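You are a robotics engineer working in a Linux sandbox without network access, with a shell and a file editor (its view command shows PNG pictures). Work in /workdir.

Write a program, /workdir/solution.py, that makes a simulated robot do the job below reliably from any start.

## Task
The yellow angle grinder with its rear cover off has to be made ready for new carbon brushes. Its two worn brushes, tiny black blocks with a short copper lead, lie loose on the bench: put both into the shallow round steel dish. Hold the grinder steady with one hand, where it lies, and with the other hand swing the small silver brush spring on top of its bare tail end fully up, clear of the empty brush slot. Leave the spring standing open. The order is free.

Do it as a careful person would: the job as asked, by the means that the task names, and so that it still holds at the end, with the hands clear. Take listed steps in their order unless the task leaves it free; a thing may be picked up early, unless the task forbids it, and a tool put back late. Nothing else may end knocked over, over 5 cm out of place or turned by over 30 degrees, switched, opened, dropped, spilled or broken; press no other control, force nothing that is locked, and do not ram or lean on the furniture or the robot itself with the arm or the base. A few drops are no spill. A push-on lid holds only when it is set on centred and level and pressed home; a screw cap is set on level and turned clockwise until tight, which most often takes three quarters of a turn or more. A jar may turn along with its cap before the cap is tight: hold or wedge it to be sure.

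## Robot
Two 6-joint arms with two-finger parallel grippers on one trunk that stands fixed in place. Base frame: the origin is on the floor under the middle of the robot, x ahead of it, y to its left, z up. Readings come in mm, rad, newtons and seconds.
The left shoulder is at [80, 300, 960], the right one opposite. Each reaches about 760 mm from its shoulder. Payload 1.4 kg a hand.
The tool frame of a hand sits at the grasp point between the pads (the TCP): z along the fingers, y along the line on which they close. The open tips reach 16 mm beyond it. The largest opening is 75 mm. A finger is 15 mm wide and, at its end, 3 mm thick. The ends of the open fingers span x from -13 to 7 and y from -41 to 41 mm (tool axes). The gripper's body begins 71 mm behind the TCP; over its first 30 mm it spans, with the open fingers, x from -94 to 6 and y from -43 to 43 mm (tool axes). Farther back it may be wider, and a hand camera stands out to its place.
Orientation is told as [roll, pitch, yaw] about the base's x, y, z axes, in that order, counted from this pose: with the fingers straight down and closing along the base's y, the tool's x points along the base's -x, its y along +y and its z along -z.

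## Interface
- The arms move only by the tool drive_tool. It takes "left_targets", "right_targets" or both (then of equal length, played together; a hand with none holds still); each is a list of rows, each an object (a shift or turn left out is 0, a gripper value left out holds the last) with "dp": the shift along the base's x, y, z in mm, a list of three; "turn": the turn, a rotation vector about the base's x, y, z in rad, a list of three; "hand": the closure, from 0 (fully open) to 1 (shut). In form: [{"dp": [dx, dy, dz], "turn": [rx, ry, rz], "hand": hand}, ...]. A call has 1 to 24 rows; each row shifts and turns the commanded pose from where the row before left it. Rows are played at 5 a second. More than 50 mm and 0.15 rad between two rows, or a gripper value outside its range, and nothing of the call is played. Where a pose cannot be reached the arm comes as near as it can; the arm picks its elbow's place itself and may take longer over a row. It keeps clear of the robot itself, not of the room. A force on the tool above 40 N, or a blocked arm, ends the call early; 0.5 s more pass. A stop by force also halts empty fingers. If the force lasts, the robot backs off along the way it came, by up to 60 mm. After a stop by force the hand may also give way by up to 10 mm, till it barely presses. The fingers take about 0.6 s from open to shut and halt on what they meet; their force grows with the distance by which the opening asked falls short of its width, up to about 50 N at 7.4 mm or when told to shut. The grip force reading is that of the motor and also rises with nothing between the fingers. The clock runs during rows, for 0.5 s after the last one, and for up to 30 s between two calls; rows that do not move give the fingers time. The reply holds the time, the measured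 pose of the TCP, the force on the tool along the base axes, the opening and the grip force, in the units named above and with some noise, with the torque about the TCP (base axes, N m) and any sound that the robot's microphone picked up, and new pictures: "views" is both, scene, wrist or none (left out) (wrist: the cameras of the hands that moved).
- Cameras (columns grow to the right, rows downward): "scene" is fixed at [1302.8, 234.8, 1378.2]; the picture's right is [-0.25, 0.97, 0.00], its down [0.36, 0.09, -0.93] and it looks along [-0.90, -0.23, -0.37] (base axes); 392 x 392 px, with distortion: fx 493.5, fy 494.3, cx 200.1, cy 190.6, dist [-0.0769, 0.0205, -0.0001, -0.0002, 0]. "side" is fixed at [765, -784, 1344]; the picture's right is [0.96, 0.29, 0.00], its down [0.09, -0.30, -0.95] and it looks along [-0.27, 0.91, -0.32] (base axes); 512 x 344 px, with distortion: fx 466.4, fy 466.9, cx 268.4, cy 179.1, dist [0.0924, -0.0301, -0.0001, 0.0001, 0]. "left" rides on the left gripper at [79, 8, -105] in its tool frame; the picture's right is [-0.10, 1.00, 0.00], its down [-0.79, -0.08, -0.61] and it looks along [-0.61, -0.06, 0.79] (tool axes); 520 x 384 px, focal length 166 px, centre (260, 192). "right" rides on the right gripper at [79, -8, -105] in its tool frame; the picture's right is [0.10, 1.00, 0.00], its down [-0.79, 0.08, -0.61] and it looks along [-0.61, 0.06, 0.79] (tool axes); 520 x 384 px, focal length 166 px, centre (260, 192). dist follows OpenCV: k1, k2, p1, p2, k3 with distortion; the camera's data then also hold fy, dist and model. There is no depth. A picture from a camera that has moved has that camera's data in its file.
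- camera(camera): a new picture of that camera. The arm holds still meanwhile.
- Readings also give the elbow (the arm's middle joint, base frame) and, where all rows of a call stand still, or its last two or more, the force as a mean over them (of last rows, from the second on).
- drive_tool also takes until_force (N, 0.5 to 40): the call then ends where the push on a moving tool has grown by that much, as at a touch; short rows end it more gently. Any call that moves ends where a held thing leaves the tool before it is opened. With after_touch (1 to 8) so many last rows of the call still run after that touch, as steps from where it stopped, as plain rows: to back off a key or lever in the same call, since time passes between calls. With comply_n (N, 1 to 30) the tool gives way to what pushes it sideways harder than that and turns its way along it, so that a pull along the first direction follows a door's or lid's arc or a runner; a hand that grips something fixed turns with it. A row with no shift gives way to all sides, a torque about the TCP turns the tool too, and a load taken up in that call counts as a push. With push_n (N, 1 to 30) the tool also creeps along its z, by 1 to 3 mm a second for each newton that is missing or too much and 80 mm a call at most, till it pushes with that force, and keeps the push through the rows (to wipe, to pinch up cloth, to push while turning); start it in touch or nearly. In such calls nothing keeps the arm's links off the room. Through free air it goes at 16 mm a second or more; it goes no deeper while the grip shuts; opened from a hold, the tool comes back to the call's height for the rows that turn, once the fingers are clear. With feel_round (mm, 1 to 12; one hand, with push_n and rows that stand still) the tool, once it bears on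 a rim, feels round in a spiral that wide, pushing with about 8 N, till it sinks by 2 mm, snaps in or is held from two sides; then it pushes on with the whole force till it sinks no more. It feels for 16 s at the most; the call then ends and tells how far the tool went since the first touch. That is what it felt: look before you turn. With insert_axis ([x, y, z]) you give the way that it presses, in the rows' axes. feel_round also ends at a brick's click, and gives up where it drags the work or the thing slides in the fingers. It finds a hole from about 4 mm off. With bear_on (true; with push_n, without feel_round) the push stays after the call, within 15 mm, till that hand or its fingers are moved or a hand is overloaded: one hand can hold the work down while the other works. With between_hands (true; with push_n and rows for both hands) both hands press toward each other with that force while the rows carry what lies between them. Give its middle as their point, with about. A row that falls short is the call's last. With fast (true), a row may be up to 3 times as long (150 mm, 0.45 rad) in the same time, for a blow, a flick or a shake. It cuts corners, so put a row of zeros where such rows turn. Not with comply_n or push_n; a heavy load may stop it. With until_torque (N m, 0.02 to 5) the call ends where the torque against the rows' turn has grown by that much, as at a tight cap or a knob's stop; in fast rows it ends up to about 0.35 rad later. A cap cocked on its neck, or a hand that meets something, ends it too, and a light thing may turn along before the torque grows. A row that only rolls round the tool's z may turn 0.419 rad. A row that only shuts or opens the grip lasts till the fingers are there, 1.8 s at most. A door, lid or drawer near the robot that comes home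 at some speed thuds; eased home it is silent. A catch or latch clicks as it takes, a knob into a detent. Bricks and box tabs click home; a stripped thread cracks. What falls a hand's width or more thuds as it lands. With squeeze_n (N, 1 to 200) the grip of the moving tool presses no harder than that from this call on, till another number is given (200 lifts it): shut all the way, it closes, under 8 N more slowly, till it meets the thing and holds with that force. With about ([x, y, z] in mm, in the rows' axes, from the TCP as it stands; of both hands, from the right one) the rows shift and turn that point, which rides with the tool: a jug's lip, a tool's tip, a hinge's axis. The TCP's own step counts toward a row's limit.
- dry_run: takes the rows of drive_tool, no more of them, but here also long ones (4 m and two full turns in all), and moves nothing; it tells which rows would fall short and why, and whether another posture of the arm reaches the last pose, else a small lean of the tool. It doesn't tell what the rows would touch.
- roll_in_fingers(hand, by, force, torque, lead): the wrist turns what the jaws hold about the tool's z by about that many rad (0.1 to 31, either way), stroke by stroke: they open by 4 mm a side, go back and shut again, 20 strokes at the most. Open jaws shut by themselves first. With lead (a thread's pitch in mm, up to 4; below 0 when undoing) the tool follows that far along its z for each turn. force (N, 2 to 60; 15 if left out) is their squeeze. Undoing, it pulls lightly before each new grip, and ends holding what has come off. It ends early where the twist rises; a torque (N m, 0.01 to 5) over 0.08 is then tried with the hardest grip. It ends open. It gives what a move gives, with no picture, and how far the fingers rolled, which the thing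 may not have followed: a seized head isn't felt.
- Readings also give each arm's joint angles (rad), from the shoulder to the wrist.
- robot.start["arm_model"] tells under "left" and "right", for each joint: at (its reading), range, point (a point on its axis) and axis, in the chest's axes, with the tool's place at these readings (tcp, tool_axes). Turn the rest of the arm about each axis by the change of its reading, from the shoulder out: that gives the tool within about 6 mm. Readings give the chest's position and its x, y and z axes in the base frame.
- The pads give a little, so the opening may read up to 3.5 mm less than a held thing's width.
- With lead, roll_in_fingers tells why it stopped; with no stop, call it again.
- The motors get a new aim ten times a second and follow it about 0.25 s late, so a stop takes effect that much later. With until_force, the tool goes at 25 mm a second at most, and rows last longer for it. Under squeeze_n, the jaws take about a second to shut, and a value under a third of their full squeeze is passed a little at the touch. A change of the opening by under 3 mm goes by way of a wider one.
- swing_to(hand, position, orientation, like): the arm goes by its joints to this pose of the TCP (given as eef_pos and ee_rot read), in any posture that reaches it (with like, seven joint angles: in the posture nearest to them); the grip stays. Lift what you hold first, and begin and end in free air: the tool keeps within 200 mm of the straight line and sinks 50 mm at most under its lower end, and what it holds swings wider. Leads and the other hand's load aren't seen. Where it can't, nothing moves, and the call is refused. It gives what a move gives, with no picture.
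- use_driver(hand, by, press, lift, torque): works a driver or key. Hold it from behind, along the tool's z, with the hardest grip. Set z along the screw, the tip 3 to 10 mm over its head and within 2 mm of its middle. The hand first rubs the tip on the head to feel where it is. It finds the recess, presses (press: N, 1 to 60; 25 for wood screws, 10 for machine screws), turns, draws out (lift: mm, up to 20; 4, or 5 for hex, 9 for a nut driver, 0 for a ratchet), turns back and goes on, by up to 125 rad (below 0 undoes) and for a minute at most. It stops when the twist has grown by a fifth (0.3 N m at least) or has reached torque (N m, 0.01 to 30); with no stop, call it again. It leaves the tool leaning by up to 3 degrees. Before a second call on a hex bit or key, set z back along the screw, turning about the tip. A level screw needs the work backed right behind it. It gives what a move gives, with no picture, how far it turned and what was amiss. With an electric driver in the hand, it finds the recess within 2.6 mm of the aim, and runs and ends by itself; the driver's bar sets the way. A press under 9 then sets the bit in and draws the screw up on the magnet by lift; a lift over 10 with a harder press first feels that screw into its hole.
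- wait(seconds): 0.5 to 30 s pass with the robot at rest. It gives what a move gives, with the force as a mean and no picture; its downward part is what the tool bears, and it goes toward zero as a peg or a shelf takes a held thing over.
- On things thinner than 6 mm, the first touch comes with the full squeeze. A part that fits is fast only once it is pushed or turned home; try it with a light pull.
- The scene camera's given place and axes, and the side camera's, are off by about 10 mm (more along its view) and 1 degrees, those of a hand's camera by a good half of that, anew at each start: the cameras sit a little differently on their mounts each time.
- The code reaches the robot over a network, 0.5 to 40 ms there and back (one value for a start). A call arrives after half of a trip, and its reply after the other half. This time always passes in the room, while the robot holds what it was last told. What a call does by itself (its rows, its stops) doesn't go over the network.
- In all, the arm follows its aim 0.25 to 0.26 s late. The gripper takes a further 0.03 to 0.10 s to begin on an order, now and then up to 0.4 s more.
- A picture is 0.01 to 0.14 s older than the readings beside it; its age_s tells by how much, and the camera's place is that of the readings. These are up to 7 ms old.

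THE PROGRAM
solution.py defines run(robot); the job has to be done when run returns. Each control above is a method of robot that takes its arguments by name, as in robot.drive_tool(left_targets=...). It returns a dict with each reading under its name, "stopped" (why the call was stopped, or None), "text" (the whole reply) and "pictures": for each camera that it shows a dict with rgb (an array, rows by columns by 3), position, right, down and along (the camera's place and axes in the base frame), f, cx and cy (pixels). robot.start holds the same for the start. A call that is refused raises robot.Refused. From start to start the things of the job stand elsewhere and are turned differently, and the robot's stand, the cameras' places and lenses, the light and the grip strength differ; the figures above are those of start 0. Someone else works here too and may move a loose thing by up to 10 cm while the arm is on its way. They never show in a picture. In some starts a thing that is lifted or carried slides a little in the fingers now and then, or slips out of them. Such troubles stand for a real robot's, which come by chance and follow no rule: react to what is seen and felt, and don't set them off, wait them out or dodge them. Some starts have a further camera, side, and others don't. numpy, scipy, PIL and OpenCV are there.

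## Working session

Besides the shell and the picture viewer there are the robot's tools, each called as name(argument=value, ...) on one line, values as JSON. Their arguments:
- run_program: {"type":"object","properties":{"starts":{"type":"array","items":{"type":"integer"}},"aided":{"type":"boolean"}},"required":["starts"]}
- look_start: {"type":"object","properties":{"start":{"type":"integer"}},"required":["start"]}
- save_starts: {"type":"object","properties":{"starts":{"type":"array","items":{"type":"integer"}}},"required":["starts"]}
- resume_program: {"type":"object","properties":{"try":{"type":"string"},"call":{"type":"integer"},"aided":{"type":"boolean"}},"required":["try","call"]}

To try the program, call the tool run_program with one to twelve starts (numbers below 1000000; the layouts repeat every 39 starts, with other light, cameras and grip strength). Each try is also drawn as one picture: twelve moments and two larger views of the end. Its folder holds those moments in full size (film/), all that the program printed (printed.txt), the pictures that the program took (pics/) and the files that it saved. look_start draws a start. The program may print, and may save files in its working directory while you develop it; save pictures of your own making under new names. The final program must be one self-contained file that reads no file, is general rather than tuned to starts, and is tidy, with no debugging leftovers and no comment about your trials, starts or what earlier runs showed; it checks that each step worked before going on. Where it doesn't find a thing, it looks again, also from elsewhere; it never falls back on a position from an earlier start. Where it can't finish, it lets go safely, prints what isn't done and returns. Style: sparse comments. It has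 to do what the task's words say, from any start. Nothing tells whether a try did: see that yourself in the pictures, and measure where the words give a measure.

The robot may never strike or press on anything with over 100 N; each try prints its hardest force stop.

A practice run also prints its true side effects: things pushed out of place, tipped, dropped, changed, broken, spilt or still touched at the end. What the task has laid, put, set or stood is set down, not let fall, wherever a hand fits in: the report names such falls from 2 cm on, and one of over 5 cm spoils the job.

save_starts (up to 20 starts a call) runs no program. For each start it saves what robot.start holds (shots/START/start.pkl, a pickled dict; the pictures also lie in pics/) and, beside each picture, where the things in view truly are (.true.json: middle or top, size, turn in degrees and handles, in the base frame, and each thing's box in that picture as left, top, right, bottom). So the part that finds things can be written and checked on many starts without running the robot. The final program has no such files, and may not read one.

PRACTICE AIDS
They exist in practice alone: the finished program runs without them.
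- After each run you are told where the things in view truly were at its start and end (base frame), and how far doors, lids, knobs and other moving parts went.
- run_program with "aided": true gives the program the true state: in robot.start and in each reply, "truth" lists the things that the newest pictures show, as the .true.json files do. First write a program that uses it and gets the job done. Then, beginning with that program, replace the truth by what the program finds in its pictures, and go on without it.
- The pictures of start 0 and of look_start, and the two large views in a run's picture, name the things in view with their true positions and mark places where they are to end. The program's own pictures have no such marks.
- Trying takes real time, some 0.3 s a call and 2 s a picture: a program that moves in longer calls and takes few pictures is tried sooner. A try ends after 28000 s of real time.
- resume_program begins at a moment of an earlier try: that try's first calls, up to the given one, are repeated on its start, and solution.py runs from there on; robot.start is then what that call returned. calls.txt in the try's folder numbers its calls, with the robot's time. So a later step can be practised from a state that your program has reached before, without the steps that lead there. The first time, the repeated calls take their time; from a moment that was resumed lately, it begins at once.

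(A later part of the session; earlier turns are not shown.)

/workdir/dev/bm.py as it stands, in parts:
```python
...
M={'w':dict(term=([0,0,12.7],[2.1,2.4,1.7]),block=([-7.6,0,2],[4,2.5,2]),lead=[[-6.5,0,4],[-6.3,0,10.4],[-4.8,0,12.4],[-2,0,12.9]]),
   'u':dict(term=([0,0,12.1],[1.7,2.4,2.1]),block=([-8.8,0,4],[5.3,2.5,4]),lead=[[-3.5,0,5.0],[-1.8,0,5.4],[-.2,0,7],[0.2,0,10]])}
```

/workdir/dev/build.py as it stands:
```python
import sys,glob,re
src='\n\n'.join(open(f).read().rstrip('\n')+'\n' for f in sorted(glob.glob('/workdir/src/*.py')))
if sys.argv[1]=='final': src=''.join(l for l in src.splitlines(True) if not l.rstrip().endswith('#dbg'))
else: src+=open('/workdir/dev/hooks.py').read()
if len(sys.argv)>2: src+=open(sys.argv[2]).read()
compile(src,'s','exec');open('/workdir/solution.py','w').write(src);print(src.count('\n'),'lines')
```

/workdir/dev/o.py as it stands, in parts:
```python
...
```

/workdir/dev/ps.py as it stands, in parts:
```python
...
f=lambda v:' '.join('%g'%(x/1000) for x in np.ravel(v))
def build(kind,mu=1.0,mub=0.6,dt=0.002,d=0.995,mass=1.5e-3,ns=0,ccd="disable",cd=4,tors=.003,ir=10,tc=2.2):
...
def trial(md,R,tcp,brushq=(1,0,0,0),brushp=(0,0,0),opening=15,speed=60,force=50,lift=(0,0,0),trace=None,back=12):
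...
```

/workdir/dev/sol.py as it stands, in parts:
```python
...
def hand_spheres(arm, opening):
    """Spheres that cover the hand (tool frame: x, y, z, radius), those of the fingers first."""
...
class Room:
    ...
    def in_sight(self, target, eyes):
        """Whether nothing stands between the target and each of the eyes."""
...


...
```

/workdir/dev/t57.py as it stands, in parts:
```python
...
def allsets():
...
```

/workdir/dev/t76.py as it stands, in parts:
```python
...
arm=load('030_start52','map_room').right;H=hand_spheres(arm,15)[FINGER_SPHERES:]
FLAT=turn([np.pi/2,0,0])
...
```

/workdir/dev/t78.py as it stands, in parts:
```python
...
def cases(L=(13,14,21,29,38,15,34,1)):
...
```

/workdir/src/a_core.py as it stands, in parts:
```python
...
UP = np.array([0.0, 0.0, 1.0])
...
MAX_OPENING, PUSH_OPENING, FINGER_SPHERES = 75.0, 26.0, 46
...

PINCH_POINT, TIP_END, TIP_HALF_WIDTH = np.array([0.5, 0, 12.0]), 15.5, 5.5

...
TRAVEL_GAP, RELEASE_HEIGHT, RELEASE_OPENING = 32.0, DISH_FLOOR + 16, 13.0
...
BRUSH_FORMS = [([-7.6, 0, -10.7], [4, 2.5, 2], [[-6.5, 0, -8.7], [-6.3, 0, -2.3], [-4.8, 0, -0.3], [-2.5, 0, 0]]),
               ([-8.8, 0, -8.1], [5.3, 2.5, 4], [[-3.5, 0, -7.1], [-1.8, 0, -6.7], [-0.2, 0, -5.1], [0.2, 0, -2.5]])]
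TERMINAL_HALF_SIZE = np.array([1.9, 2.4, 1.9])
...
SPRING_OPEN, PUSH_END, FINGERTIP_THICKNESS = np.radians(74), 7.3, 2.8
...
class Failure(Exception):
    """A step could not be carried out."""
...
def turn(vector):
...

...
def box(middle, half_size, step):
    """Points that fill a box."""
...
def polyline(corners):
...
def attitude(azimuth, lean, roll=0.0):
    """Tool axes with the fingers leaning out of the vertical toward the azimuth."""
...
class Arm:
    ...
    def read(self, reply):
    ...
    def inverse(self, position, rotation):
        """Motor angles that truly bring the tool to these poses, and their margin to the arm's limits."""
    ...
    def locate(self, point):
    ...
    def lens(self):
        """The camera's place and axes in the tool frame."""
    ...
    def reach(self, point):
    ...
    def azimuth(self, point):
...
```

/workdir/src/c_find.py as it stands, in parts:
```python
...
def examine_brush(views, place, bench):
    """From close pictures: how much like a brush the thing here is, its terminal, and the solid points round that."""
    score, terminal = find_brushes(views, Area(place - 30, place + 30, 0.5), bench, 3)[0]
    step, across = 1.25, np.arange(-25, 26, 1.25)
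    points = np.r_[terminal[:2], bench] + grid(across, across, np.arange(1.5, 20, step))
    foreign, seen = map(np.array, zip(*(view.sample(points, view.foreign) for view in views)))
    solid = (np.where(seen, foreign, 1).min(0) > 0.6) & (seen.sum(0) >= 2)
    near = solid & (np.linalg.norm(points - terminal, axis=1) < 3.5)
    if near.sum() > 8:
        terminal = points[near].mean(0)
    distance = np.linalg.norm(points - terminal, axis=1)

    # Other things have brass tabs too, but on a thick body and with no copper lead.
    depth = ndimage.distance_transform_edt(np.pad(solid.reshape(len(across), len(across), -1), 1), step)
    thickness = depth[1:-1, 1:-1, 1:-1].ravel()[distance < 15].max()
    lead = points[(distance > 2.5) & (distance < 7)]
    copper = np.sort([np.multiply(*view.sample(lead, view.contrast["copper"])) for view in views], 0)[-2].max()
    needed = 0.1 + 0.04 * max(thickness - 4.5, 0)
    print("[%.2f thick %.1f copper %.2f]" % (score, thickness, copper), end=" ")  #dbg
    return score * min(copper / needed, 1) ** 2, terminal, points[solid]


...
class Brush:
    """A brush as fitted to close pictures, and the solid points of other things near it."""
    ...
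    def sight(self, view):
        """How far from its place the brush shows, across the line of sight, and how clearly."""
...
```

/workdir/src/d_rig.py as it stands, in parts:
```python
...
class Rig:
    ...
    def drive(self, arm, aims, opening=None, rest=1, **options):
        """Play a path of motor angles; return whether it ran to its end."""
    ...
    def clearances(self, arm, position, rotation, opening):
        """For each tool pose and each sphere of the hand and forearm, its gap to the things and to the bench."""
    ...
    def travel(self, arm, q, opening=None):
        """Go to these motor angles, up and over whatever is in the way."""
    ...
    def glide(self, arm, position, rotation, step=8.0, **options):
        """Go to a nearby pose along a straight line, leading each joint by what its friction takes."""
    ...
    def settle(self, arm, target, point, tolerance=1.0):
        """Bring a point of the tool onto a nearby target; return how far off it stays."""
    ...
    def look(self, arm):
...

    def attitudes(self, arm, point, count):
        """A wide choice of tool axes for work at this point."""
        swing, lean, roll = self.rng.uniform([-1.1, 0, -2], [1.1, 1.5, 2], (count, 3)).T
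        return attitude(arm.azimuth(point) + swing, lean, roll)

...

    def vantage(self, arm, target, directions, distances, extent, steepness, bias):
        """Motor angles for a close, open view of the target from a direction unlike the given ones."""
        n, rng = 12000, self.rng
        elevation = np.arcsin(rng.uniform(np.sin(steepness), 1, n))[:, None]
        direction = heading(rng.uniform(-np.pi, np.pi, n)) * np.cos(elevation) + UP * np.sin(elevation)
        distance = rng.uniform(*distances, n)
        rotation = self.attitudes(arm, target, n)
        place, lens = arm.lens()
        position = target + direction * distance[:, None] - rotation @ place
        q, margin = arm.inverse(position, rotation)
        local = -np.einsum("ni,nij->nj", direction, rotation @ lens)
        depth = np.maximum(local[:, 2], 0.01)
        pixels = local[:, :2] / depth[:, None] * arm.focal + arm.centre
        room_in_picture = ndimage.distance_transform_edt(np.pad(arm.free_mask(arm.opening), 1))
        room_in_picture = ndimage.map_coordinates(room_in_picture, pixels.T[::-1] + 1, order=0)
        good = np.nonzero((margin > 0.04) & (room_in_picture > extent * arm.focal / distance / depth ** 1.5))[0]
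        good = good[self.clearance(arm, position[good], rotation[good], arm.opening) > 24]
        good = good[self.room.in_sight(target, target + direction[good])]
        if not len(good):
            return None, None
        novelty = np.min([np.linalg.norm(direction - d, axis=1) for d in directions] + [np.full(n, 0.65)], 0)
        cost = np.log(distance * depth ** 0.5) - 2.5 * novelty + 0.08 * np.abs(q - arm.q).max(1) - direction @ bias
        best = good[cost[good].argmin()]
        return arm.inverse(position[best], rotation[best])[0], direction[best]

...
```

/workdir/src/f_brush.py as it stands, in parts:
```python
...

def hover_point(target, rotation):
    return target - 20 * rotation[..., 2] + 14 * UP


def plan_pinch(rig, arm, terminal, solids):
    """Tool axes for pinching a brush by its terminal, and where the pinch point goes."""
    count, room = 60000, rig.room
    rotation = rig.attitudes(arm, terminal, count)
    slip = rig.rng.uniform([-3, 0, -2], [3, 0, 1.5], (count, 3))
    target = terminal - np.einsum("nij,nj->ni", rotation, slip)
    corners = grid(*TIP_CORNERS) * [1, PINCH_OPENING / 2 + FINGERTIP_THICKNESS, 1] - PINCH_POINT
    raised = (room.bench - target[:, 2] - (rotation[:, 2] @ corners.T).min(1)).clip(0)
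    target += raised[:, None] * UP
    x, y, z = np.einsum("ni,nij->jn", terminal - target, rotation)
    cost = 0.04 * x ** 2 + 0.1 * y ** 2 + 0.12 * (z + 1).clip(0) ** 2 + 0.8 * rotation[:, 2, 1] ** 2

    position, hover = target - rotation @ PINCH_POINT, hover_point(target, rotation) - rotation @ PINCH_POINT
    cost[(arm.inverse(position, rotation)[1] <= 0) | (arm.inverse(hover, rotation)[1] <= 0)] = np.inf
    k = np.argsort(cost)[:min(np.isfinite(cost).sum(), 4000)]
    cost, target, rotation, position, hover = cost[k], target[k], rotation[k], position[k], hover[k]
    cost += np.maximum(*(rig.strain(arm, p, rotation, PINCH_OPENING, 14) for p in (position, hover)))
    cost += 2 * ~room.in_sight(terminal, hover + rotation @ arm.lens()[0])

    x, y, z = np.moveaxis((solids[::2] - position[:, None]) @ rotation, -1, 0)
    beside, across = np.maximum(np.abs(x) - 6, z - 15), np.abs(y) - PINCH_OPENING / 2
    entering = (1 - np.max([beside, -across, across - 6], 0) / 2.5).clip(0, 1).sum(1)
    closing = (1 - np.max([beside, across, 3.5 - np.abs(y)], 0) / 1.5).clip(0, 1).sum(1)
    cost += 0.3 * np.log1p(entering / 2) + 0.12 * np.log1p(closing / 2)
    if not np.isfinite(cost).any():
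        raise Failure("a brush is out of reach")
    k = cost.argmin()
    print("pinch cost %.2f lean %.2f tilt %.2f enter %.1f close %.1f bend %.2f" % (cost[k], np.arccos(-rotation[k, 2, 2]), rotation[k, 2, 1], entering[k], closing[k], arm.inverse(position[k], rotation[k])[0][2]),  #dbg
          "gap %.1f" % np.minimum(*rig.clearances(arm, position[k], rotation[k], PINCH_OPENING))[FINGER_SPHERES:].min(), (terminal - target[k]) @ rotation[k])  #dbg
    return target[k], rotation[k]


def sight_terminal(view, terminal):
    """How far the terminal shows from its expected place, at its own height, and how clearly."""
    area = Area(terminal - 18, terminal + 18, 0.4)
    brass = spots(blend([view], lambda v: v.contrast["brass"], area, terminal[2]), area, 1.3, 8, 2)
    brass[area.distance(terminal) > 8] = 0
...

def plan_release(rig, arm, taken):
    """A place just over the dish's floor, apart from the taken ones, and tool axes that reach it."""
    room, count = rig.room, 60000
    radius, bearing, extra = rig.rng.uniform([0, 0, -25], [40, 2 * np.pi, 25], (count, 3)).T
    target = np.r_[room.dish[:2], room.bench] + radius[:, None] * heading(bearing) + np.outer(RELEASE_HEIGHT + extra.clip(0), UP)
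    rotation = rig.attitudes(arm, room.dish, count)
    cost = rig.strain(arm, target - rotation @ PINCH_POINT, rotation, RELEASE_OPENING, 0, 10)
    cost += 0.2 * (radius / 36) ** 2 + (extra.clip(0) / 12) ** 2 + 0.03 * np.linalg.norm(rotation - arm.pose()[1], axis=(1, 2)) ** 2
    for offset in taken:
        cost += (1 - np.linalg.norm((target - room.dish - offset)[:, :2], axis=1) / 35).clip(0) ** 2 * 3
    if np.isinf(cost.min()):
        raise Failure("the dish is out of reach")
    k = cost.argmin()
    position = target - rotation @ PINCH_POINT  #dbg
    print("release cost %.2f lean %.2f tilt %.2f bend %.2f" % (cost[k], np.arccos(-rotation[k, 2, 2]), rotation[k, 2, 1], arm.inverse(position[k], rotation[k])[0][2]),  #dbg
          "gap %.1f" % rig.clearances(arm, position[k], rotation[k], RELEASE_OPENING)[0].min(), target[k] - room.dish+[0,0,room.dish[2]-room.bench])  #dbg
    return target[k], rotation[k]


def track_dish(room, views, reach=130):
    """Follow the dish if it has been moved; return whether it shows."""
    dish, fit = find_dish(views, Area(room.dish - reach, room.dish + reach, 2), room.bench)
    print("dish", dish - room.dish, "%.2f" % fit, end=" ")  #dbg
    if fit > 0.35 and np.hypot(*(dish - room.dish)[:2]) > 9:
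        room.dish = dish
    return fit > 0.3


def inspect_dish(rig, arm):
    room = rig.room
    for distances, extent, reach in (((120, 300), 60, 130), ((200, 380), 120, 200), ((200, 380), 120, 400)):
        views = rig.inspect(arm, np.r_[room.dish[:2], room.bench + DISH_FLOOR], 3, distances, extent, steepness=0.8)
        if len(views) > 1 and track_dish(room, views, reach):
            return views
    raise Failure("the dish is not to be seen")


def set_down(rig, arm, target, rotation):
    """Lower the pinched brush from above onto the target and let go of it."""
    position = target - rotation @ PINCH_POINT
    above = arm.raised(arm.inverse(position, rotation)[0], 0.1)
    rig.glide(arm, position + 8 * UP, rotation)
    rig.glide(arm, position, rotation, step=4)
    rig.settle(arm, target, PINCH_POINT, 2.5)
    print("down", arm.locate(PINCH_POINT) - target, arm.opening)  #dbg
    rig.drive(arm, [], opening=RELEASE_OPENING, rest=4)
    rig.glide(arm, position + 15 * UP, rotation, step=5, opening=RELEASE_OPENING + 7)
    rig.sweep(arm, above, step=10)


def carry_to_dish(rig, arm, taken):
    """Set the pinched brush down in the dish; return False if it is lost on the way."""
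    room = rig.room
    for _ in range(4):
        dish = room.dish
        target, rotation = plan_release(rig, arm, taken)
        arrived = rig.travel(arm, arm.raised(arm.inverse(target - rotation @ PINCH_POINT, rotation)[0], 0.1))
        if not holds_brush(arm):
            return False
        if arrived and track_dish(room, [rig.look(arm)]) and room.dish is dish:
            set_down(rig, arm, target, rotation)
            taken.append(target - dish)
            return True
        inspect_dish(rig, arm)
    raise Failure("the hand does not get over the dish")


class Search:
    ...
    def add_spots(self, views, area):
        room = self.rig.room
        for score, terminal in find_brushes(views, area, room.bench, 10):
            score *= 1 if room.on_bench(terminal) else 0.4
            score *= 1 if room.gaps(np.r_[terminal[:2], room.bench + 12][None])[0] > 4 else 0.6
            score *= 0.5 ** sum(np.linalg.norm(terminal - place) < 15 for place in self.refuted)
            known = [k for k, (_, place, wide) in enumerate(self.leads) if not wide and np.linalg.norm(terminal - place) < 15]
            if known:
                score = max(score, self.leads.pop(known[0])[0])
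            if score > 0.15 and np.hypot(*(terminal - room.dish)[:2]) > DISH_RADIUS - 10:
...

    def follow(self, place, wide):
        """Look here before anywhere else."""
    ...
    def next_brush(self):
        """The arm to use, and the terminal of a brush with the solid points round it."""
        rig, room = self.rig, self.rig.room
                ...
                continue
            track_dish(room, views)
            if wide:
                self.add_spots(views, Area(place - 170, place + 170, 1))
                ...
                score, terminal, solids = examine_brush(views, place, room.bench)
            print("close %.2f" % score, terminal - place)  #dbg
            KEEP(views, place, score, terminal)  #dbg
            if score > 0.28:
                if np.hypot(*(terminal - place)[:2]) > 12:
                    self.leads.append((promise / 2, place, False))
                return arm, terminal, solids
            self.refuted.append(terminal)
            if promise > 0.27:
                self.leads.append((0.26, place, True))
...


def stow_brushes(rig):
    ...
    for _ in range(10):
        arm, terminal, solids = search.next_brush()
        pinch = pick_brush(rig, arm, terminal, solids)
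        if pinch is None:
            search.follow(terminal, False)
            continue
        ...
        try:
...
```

View /workdir/dev/m1.png

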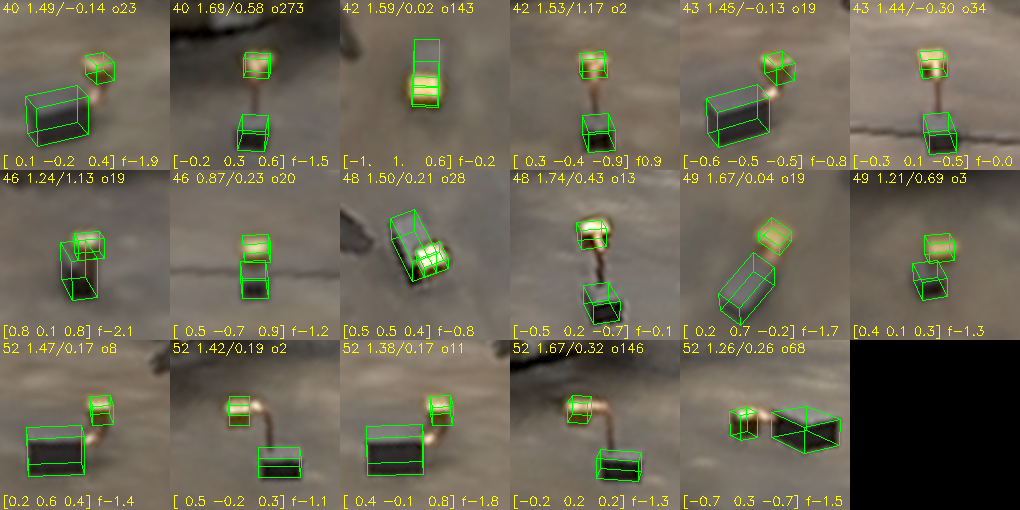

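```bash
cd /workdir && python - <<'E'
p='src/f_brush.py';s=open(p).read()
a=s.index("def hover_point");b=s.index("def plan_release")
s=s[:a]+'''def hover_point(target, rotation):
    return target - 20 * rotation[..., 2] + 14 * UP


def pinch_risk(brush, position, rotation, opening):
    """Roughly the chance that a pinch fails, for many tool poses and openings."""
    def in_tool(points):
        x, y, z = np.moveaxis((points - position[:, None]) @ rotation, -1, 0)
        slanted = np.interp(z, [-20, 0, 13, TIP_END], [33, 13, 7, TIP_HALF_WIDTH])
        return np.min([TIP_END - z, 6.7 - x, 0.9 * (x + slanted)], 0), np.abs(y), z

    half, tilt = opening[:, None] / 2, np.abs(rotation[:, 2, 1:2])
    # The terminal or the block has to lie well between the pads; a tilted hand gets at nothing that is low.
    depth, aside, _ = in_tool(brush.grips)
    low = np.interp(brush.grips[:, 2] - brush.floor, [2.5, 9], [1.6, 0.05])
    risk = (0.11 * np.logaddexp(0, 2 - depth) + 0.003 * aside ** 2 + low * tilt ** 2).min(1)

    depth, aside, z = in_tool(brush.points)
    struck = (np.min([aside - half, half + 4 - aside, depth], 0) / 4 + 0.75).clip(0, 1)
    risk += 0.035 * (struck ** 2 * (TIP_END + 1 - z).clip(0, 6)).max(1)

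    depth, aside, _ = in_tool(brush.others[::2])
    risk += 0.25 * np.log1p(((np.minimum(depth, half + 4 - aside) / 2 + 0.75).clip(0, 1).sum(1) / 15) ** 2)

    corners = np.abs(rotation[:, 2, 0]) * TIP_HALF_WIDTH + tilt[:, 0] * (opening / 2 + FINGERTIP_THICKNESS)
    lowest = position[:, 2] + rotation[:, 2, 2] * (TIP_END - 0.5) - corners - brush.floor
    return risk + 0.02 * np.logaddexp(0, -lowest) ** 3


def plan_pinch(rig, arm, brush):
    """Where the pinch point goes, the tool's axes, and the opening to approach with."""
    def unpack(plans):
        return plans[:, :3], attitude(*plans[:, 3:6].T), plans[:, 6].clip(*PINCH_OPENINGS)

    def cost(plans):
        target, rotation, opening = unpack(plans)
        position = target - rotation @ PINCH_POINT
        hover = hover_point(position, rotation)
        strain = np.maximum(*(rig.strain(arm, p, rotation, PINCH_OPENINGS[1], 18, 16) for p in (position, hover)))
        hidden = ~rig.room.in_sight(brush.terminal, hover + rotation @ arm.lens()[0])
        return pinch_risk(brush, position, rotation, opening) + 0.1 * strain + 0.3 * hidden

    count, rng = 100000, rig.rng
    plans = np.c_[brush.grips[rng.integers(0, 2, count)] + rng.normal(0, 2, (count, 3)),
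                  rig.angles(arm, brush.terminal, count), rng.uniform(*PINCH_OPENINGS, count)]
    target, rotation, _ = unpack(plans)
    position = target - rotation @ PINCH_POINT
    spheres = hand_spheres(arm, 0)[FINGER_SPHERES:]
    gap = (position[:, 2:] + rotation[:, 2] @ spheres[:, :3].T - spheres[:, 3]).min(1) - brush.floor
    plans = plans[np.argsort(-np.min([arm.inverse(position, rotation)[1], gap / 200, np.full(count, 0.05)], 0), kind="stable")[:6000]]
    for k in range(9):
        costs = cost(plans)
        best = plans[np.argsort(costs)[:max(80 - 10 * k, 10)]]
        steps = np.array([1.5, 1.5, 1.5, 0.12, 0.08, 0.15, 2.5]) * 0.75 ** k
        plans = np.vstack([best, best[np.arange(1200) % len(best)] + rng.normal(size=(1200, 7)) * steps])
    if costs.min() > 0.1 * BARRED:
        raise Failure("a brush is out of reach")
    target, rotation, opening = (part[0] for part in unpack(best))
    position = target - rotation @ PINCH_POINT  #dbg
    print("pinch cost %.2f lean %.2f tilt %.2f open %.0f bend %.2f" % (costs.min(), best[0, 4], rotation[2, 1], opening, arm.inverse(position, rotation)[0][2]),  #dbg
          "gap %.1f" % np.minimum(*rig.clearances(arm, position, rotation, 15))[FINGER_SPHERES:].min(), (brush.terminal - target) @ rotation, "others", len(brush.others))  #dbg
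    return target, rotation, opening


def pick_brush(rig, arm, brush):
    """Pinch the brush and lift it; return the pose of the pinch, or None if nothing is held."""
    planned, rotation, opening = plan_pinch(rig, arm, brush)
    back, offset = -rotation[:, 2], rotation @ PINCH_POINT
    hover = hover_point(planned, rotation)
    if not rig.travel(arm, arm.inverse(hover - offset, rotation)[0], opening=opening):
        return None
    shift, clarity = brush.sight(rig.look(arm))
    print("sight", shift, "%.2f" % clarity, end=" ")  #dbg
    if clarity < 0.7:
        return None
    target = planned + shift
    rig.glide(arm, target + 14 * back - offset, rotation, step=4)
    rig.settle(arm, target + 12 * back, PINCH_POINT, 1.5)
    shift, clarity = brush.sight(rig.look(arm))
    print(shift, "%.2f" % clarity, end=" ")  #dbg
    if clarity > 0.7:
        target = (target + planned + shift) / 2
    rig.glide(arm, target - offset, rotation, step=3)
    print((arm.locate(PINCH_POINT) - target) @ rotation, end=" ")  #dbg
    rig.settle(arm, target, PINCH_POINT, 1.2)
    print((arm.locate(PINCH_POINT) - target) @ rotation, end=" ")  #dbg
    rig.drive(arm, [], opening=0, rest=7, squeeze_n=15)
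    print("shut", arm.opening, end=" ")  #dbg
    if not holds_brush(arm):
        rig.drive(arm, [], opening=opening, rest=4)
        rig.glide(arm, hover - offset, rotation, step=5)
        return None
    rig.glide(arm, hover + 8 * UP - offset, rotation, step=5)
    print("lifted", arm.opening)  #dbg
    return (target, rotation) if holds_brush(arm) else None


def holds_brush(arm):
    return 1.2 < arm.opening < RELEASE_OPENING + 3


'''+s[b:]
s=s.replace("if np.isinf(cost.min()):\n        raise Failure(\"the dish is out","if cost.min() > BARRED:\n        raise Failure(\"the dish is out")
s=s.replace("rig.attitudes(arm, room.dish, count)","attitude(*rig.angles(arm, room.dish, count).T)")
s=s.replace('''    rig.drive(arm, [], opening=RELEASE_OPENING, rest=4)
    rig.glide(arm, position + 15 * UP, rotation, step=5, opening=RELEASE_OPENING + 7)''','''    rig.drive(arm, [], opening=max(RELEASE_OPENING, arm.opening + 5), rest=4)
    rig.glide(arm, position + 15 * UP, rotation, step=5, opening=RELEASE_OPENING + 9)''')
s=s.replace('''"""The arm to use, and the terminal of a brush with the solid points round it."""''','''"""The arm to use, and the brush."""''')
s=s.replace("return arm, terminal, solids","return arm, Brush(views, terminal, solids, room.bench)")
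s=s.replace('''        arm, terminal, solids = search.next_brush()
        pinch = pick_brush(rig, arm, terminal, solids)''','''        arm, brush = search.next_brush()
        pinch = pick_brush(rig, arm, brush)''').replace("search.follow(terminal, False)","search.follow(brush.terminal, False)")
open(p,'w').write(s)
p='src/d_rig.py';s=open(p).read()
a=s.index("    def attitudes(");b=s.index("    def vantage(")
s=s[:a]+'''    def angles(self, arm, point, count):
        """A wide choice of the tool's azimuth, lean and roll for work at this point."""
        return self.rng.uniform([-1.1, 0, -2.2], [1.1, 1.5, 2.2], (count, 3)) + [arm.azimuth(point), 0, 0]

    def strain(self, arm, position, rotation, opening, allowance, comfort):
        """A cost that grows near the arm's limits and near obstacles; the fingers may come closer by the allowance."""
        q, margin = arm.inverse(position, rotation)
        cost, k = BARRED * (2 - 10 * margin), margin > -0.05
        things, bench = self.clearances(arm, position[k], rotation[k], opening)
        things[:, :FINGER_SPHERES] += allowance
        gap = np.minimum(things.min(1), bench[:, FINGER_SPHERES:].min(1))
        beyond = np.maximum(-10 * margin[k], -gap / 20)
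        cost[k] = (1.5 * (0.9 - q[k, 2]).clip(0) ** 2 + 0.3 * (1 - margin[k] / 0.1).clip(0)
                   + 2 * (1 - gap / comfort).clip(0) ** 2 + BARRED * (beyond > 0) * (1 + beyond))
        return cost

'''+s[b:]
s=s.replace("rotation = self.attitudes(arm, target, n)","rotation = attitude(*self.angles(arm, target, n).T)")
open(p,'w').write(s)
p='src/a_core.py';s=open(p).read()
s=s.replace("PINCH_POINT, TIP_END, TIP_HALF_WIDTH = np.array([0.5, 0, 12.0]), 15.5, 5.5","PINCH_POINT, PINCH_OPENINGS, TIP_END, TIP_HALF_WIDTH = np.array([0.5, 0, 12.0]), (12.0, 22.0), 15.5, 5.5\nBARRED = 100.0")
open(p,'w').write(s)
E
cd dev && cat > t83.py <<'E'
import os;os.environ['OMP_NUM_THREADS']='1';os.environ['OPENBLAS_NUM_THREADS']='1'
from t78 import *
from ps import build,trial
from t76 import V,FLAT
from multiprocessing import Pool
import io,contextlib
def mk(k,Z,o,flat=False):
    b=object.__new__(Brush);form=BRUSH_FORMS[k=='u'];middle,half,lead=form;R=Z@FLAT if flat else Z
    t=o+Z@([0,-M[k]['term'][0][2],2.5] if flat else M[k]['term'][0])
    b.terminal=t;b.points=t+np.vstack([box(0,TERMINAL_HALF_SIZE,4),box(middle,half,3),polyline(lead)+[0,.8,0],polyline(lead)-[0,.8,0]])@R.T
    b.grips=t+np.array([[0,0,0],middle])@R.T;b.floor=920;b.others=np.zeros((0,3));return b
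room.bench=921;room.gaps=lambda p:np.full(p.shape[:-1],99.)
def job(a):
    s,k,Z,o,flat=a;t0=time.time();f=io.StringIO()
    try:
        with contextlib.redirect_stdout(f): tg,R,op=plan_pinch(g,arm,mk(k,Z,o,flat))
    except Failure: return '%s %s unreachable'%(s,k)
    t1=time.time()-t0;tcp=(tg-R@PINCH_POINT-o)@Z;R=Z.T@R;rng=np.random.default_rng(0);res=[]
    kw=dict(brushq=Rotation.from_matrix(FLAT).as_quat(scalar_first=True),brushp=(0,0,2.5)) if flat else {}
    for v in V+[dict(ns=3,ccd='enable')]:
        md=build(k,**v);res.append(100*np.mean([trial(md,R,tcp+rng.normal(size=3)*1.2,opening=op,speed=75,**kw)[0] for _ in range(25)]))
    return '%s %s%s r%d %s %.0fs'%(s,k,'F'*flat,arm.reach(o),f.getvalue().strip()[6:-9],t1)+' -> %d %d %d %d'%tuple(res)
if __name__=='__main__':
    J=[(*c,False) for c in cases()];rng=np.random.default_rng(1)
    J+=[('x','wu'[i%2],turn([0,0,rng.uniform(0,6.3)]),np.array([60+r,-300,920.]),True) for i,r in enumerate((500,550,600,630,660,680,700,720))]
    with Pool(2) as p:
        for r in p.imap(job,J): print(r,flush=True)
E
python t83.py
```

```text
13 w r695 cost 0.02 lean 0.83 tilt 0.64 open 12 bend 0.83 gap 15.8 [-1.6 -0.2 -3. ] 3s -> 100 100 100 96
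13 u r676 cost 0.02 lean 0.94 tilt 0.52 open 16 bend 0.82 gap 15.8 [ 0.5 -0.3 -2.1] 3s -> 100 96 96 92
14 w r773 cost 0.48 lean 1.30 tilt -0.90 open 12 bend 0.47 gap 3.4 [3.2 2.1 0.5] 2s -> 0 0 0 0
21 w r762 cost 0.14 lean 1.23 tilt 0.88 open 16 bend 0.53 gap 9.1 [ 2.3 -1.  -0.3] 3s -> 100 84 100 16
21 u r661 cost 0.01 lean 0.90 tilt 0.38 open 22 bend 0.83 gap 15.5 [ 0.8 -0.4 -1.9] 3s -> 100 100 100 88
29 w r695 cost 0.02 lean 0.81 tilt 0.62 open 14 bend 0.80 gap 15.9 [-1.9 -0.1 -2.8] 3s -> 100 100 100 96
29 u r613 cost 0.00 lean 0.83 tilt -0.05 open 22 bend 0.87 gap 15.9 [-1.1 -0.1 -3.1] 3s -> 100 100 92 100
38 w r723 cost 0.04 lean 1.09 tilt -0.76 open 13 bend 0.76 gap 15.4 [ 1.6  0.  -1.1] 3s -> 100 100 100 68
15 w r676 cost 0.02 lean 0.94 tilt -0.49 open 14 bend 0.79 gap 15.6 [-0.1  0.  -2.8] 3s -> 100 100 96 100
34 w r671 cost 0.01 lean 0.92 tilt 0.47 open 14 bend 0.81 gap 15.9 [-0.1 -0.  -2.7] 3s -> 100 100 100 100
1 w r644 cost 0.00 lean 0.85 tilt -0.16 open 17 bend 0.81 gap 15.7 [-0.8 -0.  -3.5] 3s -> 100 100 100 96
x wF r500 cost 0.05 lean 0.79 tilt -0.00 open 13 bend 1.46 gap 17.1 [3.4 0.2 0.6] 3s -> 100 100 84 72
x uF r550 cost 0.05 lean 0.79 tilt 0.00 open 19 bend 1.38 gap 18.5 [-3.9 -5.8  8.1] 3s -> 100 100 100 92
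x wF r600 cost 0.05 lean 0.77 tilt -0.00 open 17 bend 1.07 gap 20.6 [-5.9  1.8  9.8] 3s -> 100 100 100 96
x uF r630 cost 0.05 lean 0.81 tilt 0.01 open 17 bend 0.84 gap 15.7 [-3.1 -7.1  7.5] 3s -> 100 100 100 88
x wF r660 cost 0.15 lean 0.87 tilt -0.01 open 14 bend 0.55 gap 8.1 [-0.8 11.5  6.2] 3s -> 100 100 92 100
x uF r680 cost 0.46 lean 0.93 tilt -0.28 open 15 bend 0.47 gap 5.8 [5.  2.3 2.4] 3s -> 16 20 40 8
x wF r700 cost 0.45 lean 0.95 tilt -0.18 open 19 bend 0.47 gap 0.4 [5.3 0.2 2.6] 3s -> 16 44 28 12
x uF r720 cost 1.03 lean 1.07 tilt -0.61 open 12 bend 0.47 gap 2.2 [5.1 4.  2.5] 3s -> 0 0 4 0
```

```bash
cd /workdir/dev && grep -B1 -A1 "cost 3.99" ../runs/026_start14/printed.txt; cat > t84.py <<'E'
from t83 import *
s,k,Z,o=[c for c in cases((14,))][0];te=o+M['w']['term'][0];print(te)
H=hand_spheres(arm,15)[FINGER_SPHERES:]
def feas(P):
    R=attitude(*P[:,3:6].T);tcp=P[:,:3]-R@PINCH_POINT;q,m=arm.inverse(tcp,R);op=P[:,6]
    gap=((H[:,:3]@R[:,2].T).T+tcp[:,2:]-920-H[:,3]).min(1);low=tcp[:,2]-920+15*R[:,2,2]-5.5*np.abs(R[:,2,0])-(op/2+2.8)*np.abs(R[:,2,1])
    return (m>-.02)&(gap>2)&(low>-1.5)&(op>8)&(op<30)
MD=[build('w',**v) for v in V]
def ev(a):
    p,n,seed=a;rng=np.random.default_rng(seed);R=attitude(*p[3:6]);tcp=(p[:3]-R@PINCH_POINT-o)@Z
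    return np.mean([trial(MD[i%3],Z.T@R,tcp+rng.normal(size=3)*1.1,opening=p[6],speed=75)[0] for i in range(n)])
if __name__=='__main__':
  rng=np.random.default_rng(0);n=3000000
  P=np.c_[te+rng.uniform([-14,-9,-9],[3,9,5],(n,3)),g.angles(arm,te,n)*[1,0,1]+np.outer(rng.uniform(.9,1.5,n),[0,1,0]),rng.uniform(9,26,n)];P=np.vstack([p[feas(p)] for p in np.split(P,30)]);print(len(P))
  with Pool(2) as pool:
    P=P[:2500];S=np.array(pool.map(ev,[(p,2,i) for i,p in enumerate(P)]));print(S.mean())
    for it in range(5):
        B=P[np.argsort(-S)[:(200,60,40,20,12)[it]]];C=np.repeat(B,60,0);C=C+rng.normal(size=C.shape)*[1,1,1,.05,.03,.08,1.5];C=C[feas(C)];P=np.vstack([B,C[rng.permutation(len(C))[:(200,140,100,60,30)[it]]]])
        S=np.array(pool.map(ev,[(p,(6,12,15,24,45)[it],it*1000+i) for i,p in enumerate(P)]))
  for i in np.argsort(-S)[:8]:
    p=P[i];R=attitude(*p[3:6]);print('%.2f'%S[i],(p[:3]-te)@Z,'sw %.2f lean %.2f roll %.2f op %.0f tilt %.2f'%(p[3]-arm.azimuth(te),*p[4:7],R[2,1]),'slip',(te-p[:3])@R)
E
timeout 570 python t84.py
```

```text
== worn 0.5472196 [776.5  -59.   919.16] [13.5  3.5 11. ] 787,-50,927/13/0
pinch cost 3.99 lean 1.28 tilt -0.89 enter 53.6 close 4.2 bend 0.47 gap 2.8 [ 1.04  1.08 -1.23]
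sight [-0.8  4.   0. ] 0.2762348
[791.7 -48.9 932.7]
8349
0.0002
0.13 [-5.3 -5.8  1.9] sw -0.08 lean 1.24 roll 1.42 op 9 tilt 0.93 slip [5.6 0.9 5.7]
0.04 [-6.1  3.5  3. ] sw -0.16 lean 1.21 roll 1.58 op 25 tilt 0.94 slip [-3.1 -0.6  7. ]
0.04 [-4.6 -4.5  1.2] sw -0.29 lean 1.23 roll 1.41 op 11 tilt 0.93 slip [5.2 1.  3.9]
0.04 [-4.9 -5.3  1.4] sw -0.30 lean 1.24 roll 1.34 op 14 tilt 0.92 slip [6.  1.4 4. ]
0.04 [-4.  -5.3 -0.9] sw -0.22 lean 1.25 roll 1.36 op 13 tilt 0.93 slip [5.2 3.1 2.9]
0.04 [-5.8 -7.1  0.8] sw -0.20 lean 1.22 roll 1.43 op 11 tilt 0.93 slip [7.4 2.  5. ]
0.04 [-7.2 -7.2 -0.4] sw -0.29 lean 1.27 roll 1.19 op 13 tilt 0.89 slip [7.  5.  5.3]
0.02 [-5.2 -4.7  1.4] sw -0.15 lean 1.22 roll 1.46 op 9 tilt 0.94 slip [4.9 0.9 5.2]
```

```bash
cd /workdir && python - <<'E'
p='src/f_brush.py';s=open(p).read()
def rep(a,b):
    global s
    assert a in s,a
    s=s.replace(a,b)
rep('''def track_dish(room, views, reach=130):
    """Follow the dish if it has been moved; return whether it shows."""''','''def track_dish(room, views, doubt, reach=130):
    """Follow the dish if it shows farther from its place than these pictures can err; return whether it shows."""''')
rep("np.hypot(*(dish - room.dish)[:2]) > 9:","np.hypot(*(dish - room.dish)[:2]) > doubt:")
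rep("track_dish(room, views, reach):","track_dish(room, views, 3, reach):")
rep('''    for _ in range(4):
        dish = room.dish''','''    for doubt in (8, 12, 16, 20):
        dish = room.dish''')
rep("track_dish(room, [rig.look(arm)]) and","track_dish(room, [rig.look(arm)], doubt) and")
rep("            track_dish(room, views)\n","            track_dish(room, views, 18)\n")
rep("if score > 0.28:","if score > 0.24:")
rep('''            self.refuted.append(terminal)
            if promise > 0.27:''','''            self.refuted.append((place, terminal))
            if promise > 0.27 and (len(solids) < 1500 or promise == 1):''')
rep("sum(np.linalg.norm(terminal - place) < 15 for place in self.refuted)","sum(np.linalg.norm(terminal - places, axis=1).min() < 15 for places in self.refuted)")
rep('''print("close %.2f" % score, terminal - place)''','''print("close %.2f" % score, terminal - place, len(solids))''')
open(p,'w').write(s)
p='src/c_find.py';s=open(p).read()
rep("return score * min(copper / needed, 1) ** 2, terminal","return score * min(copper / needed, thickness / 2, 1) ** 2, terminal")
open(p,'w').write(s)
E
cd dev; python - <<'E'
import t77,t57
exec(open('/workdir/dev/o.py').read())
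import io,contextlib
o=[]
for name,W,te,bench in t57.allsets():
    with contextlib.redirect_stdout(io.StringIO()): sc,te,so=examine_brush(W,te,bench)
    o.append('%s %.2f %d'%(name,sc,len(so)))
print(' | '.join(o))
E
cd ..; python dev/build.py dev
```

```text
w1 0.53 417 | u1 0.57 447 | w10 0.50 233 | u10 0.56 627 | w13 0.51 188 | u13 0.58 353 | w6 0.62 1681 | u6 0.60 603 | u14 0.57 562 | w38 0.50 762 | u38 0.39 427 | w12 0.36 1800 | u12 0.62 405 | w6 0.58 2452 | u6 0.63 546 | 40 0.55 478 | 40 0.47 489 | 41 0.57 370 | 41 0.40 184 | SW 0.04 3070 | SW 0.10 1005 | SW 0.10 3188 | SW 0.10 3337 | SW 0.04 4808 | SW 0.06 4057 | SW 0.09 4436 | SW 0.08 3393
1597 lines
```

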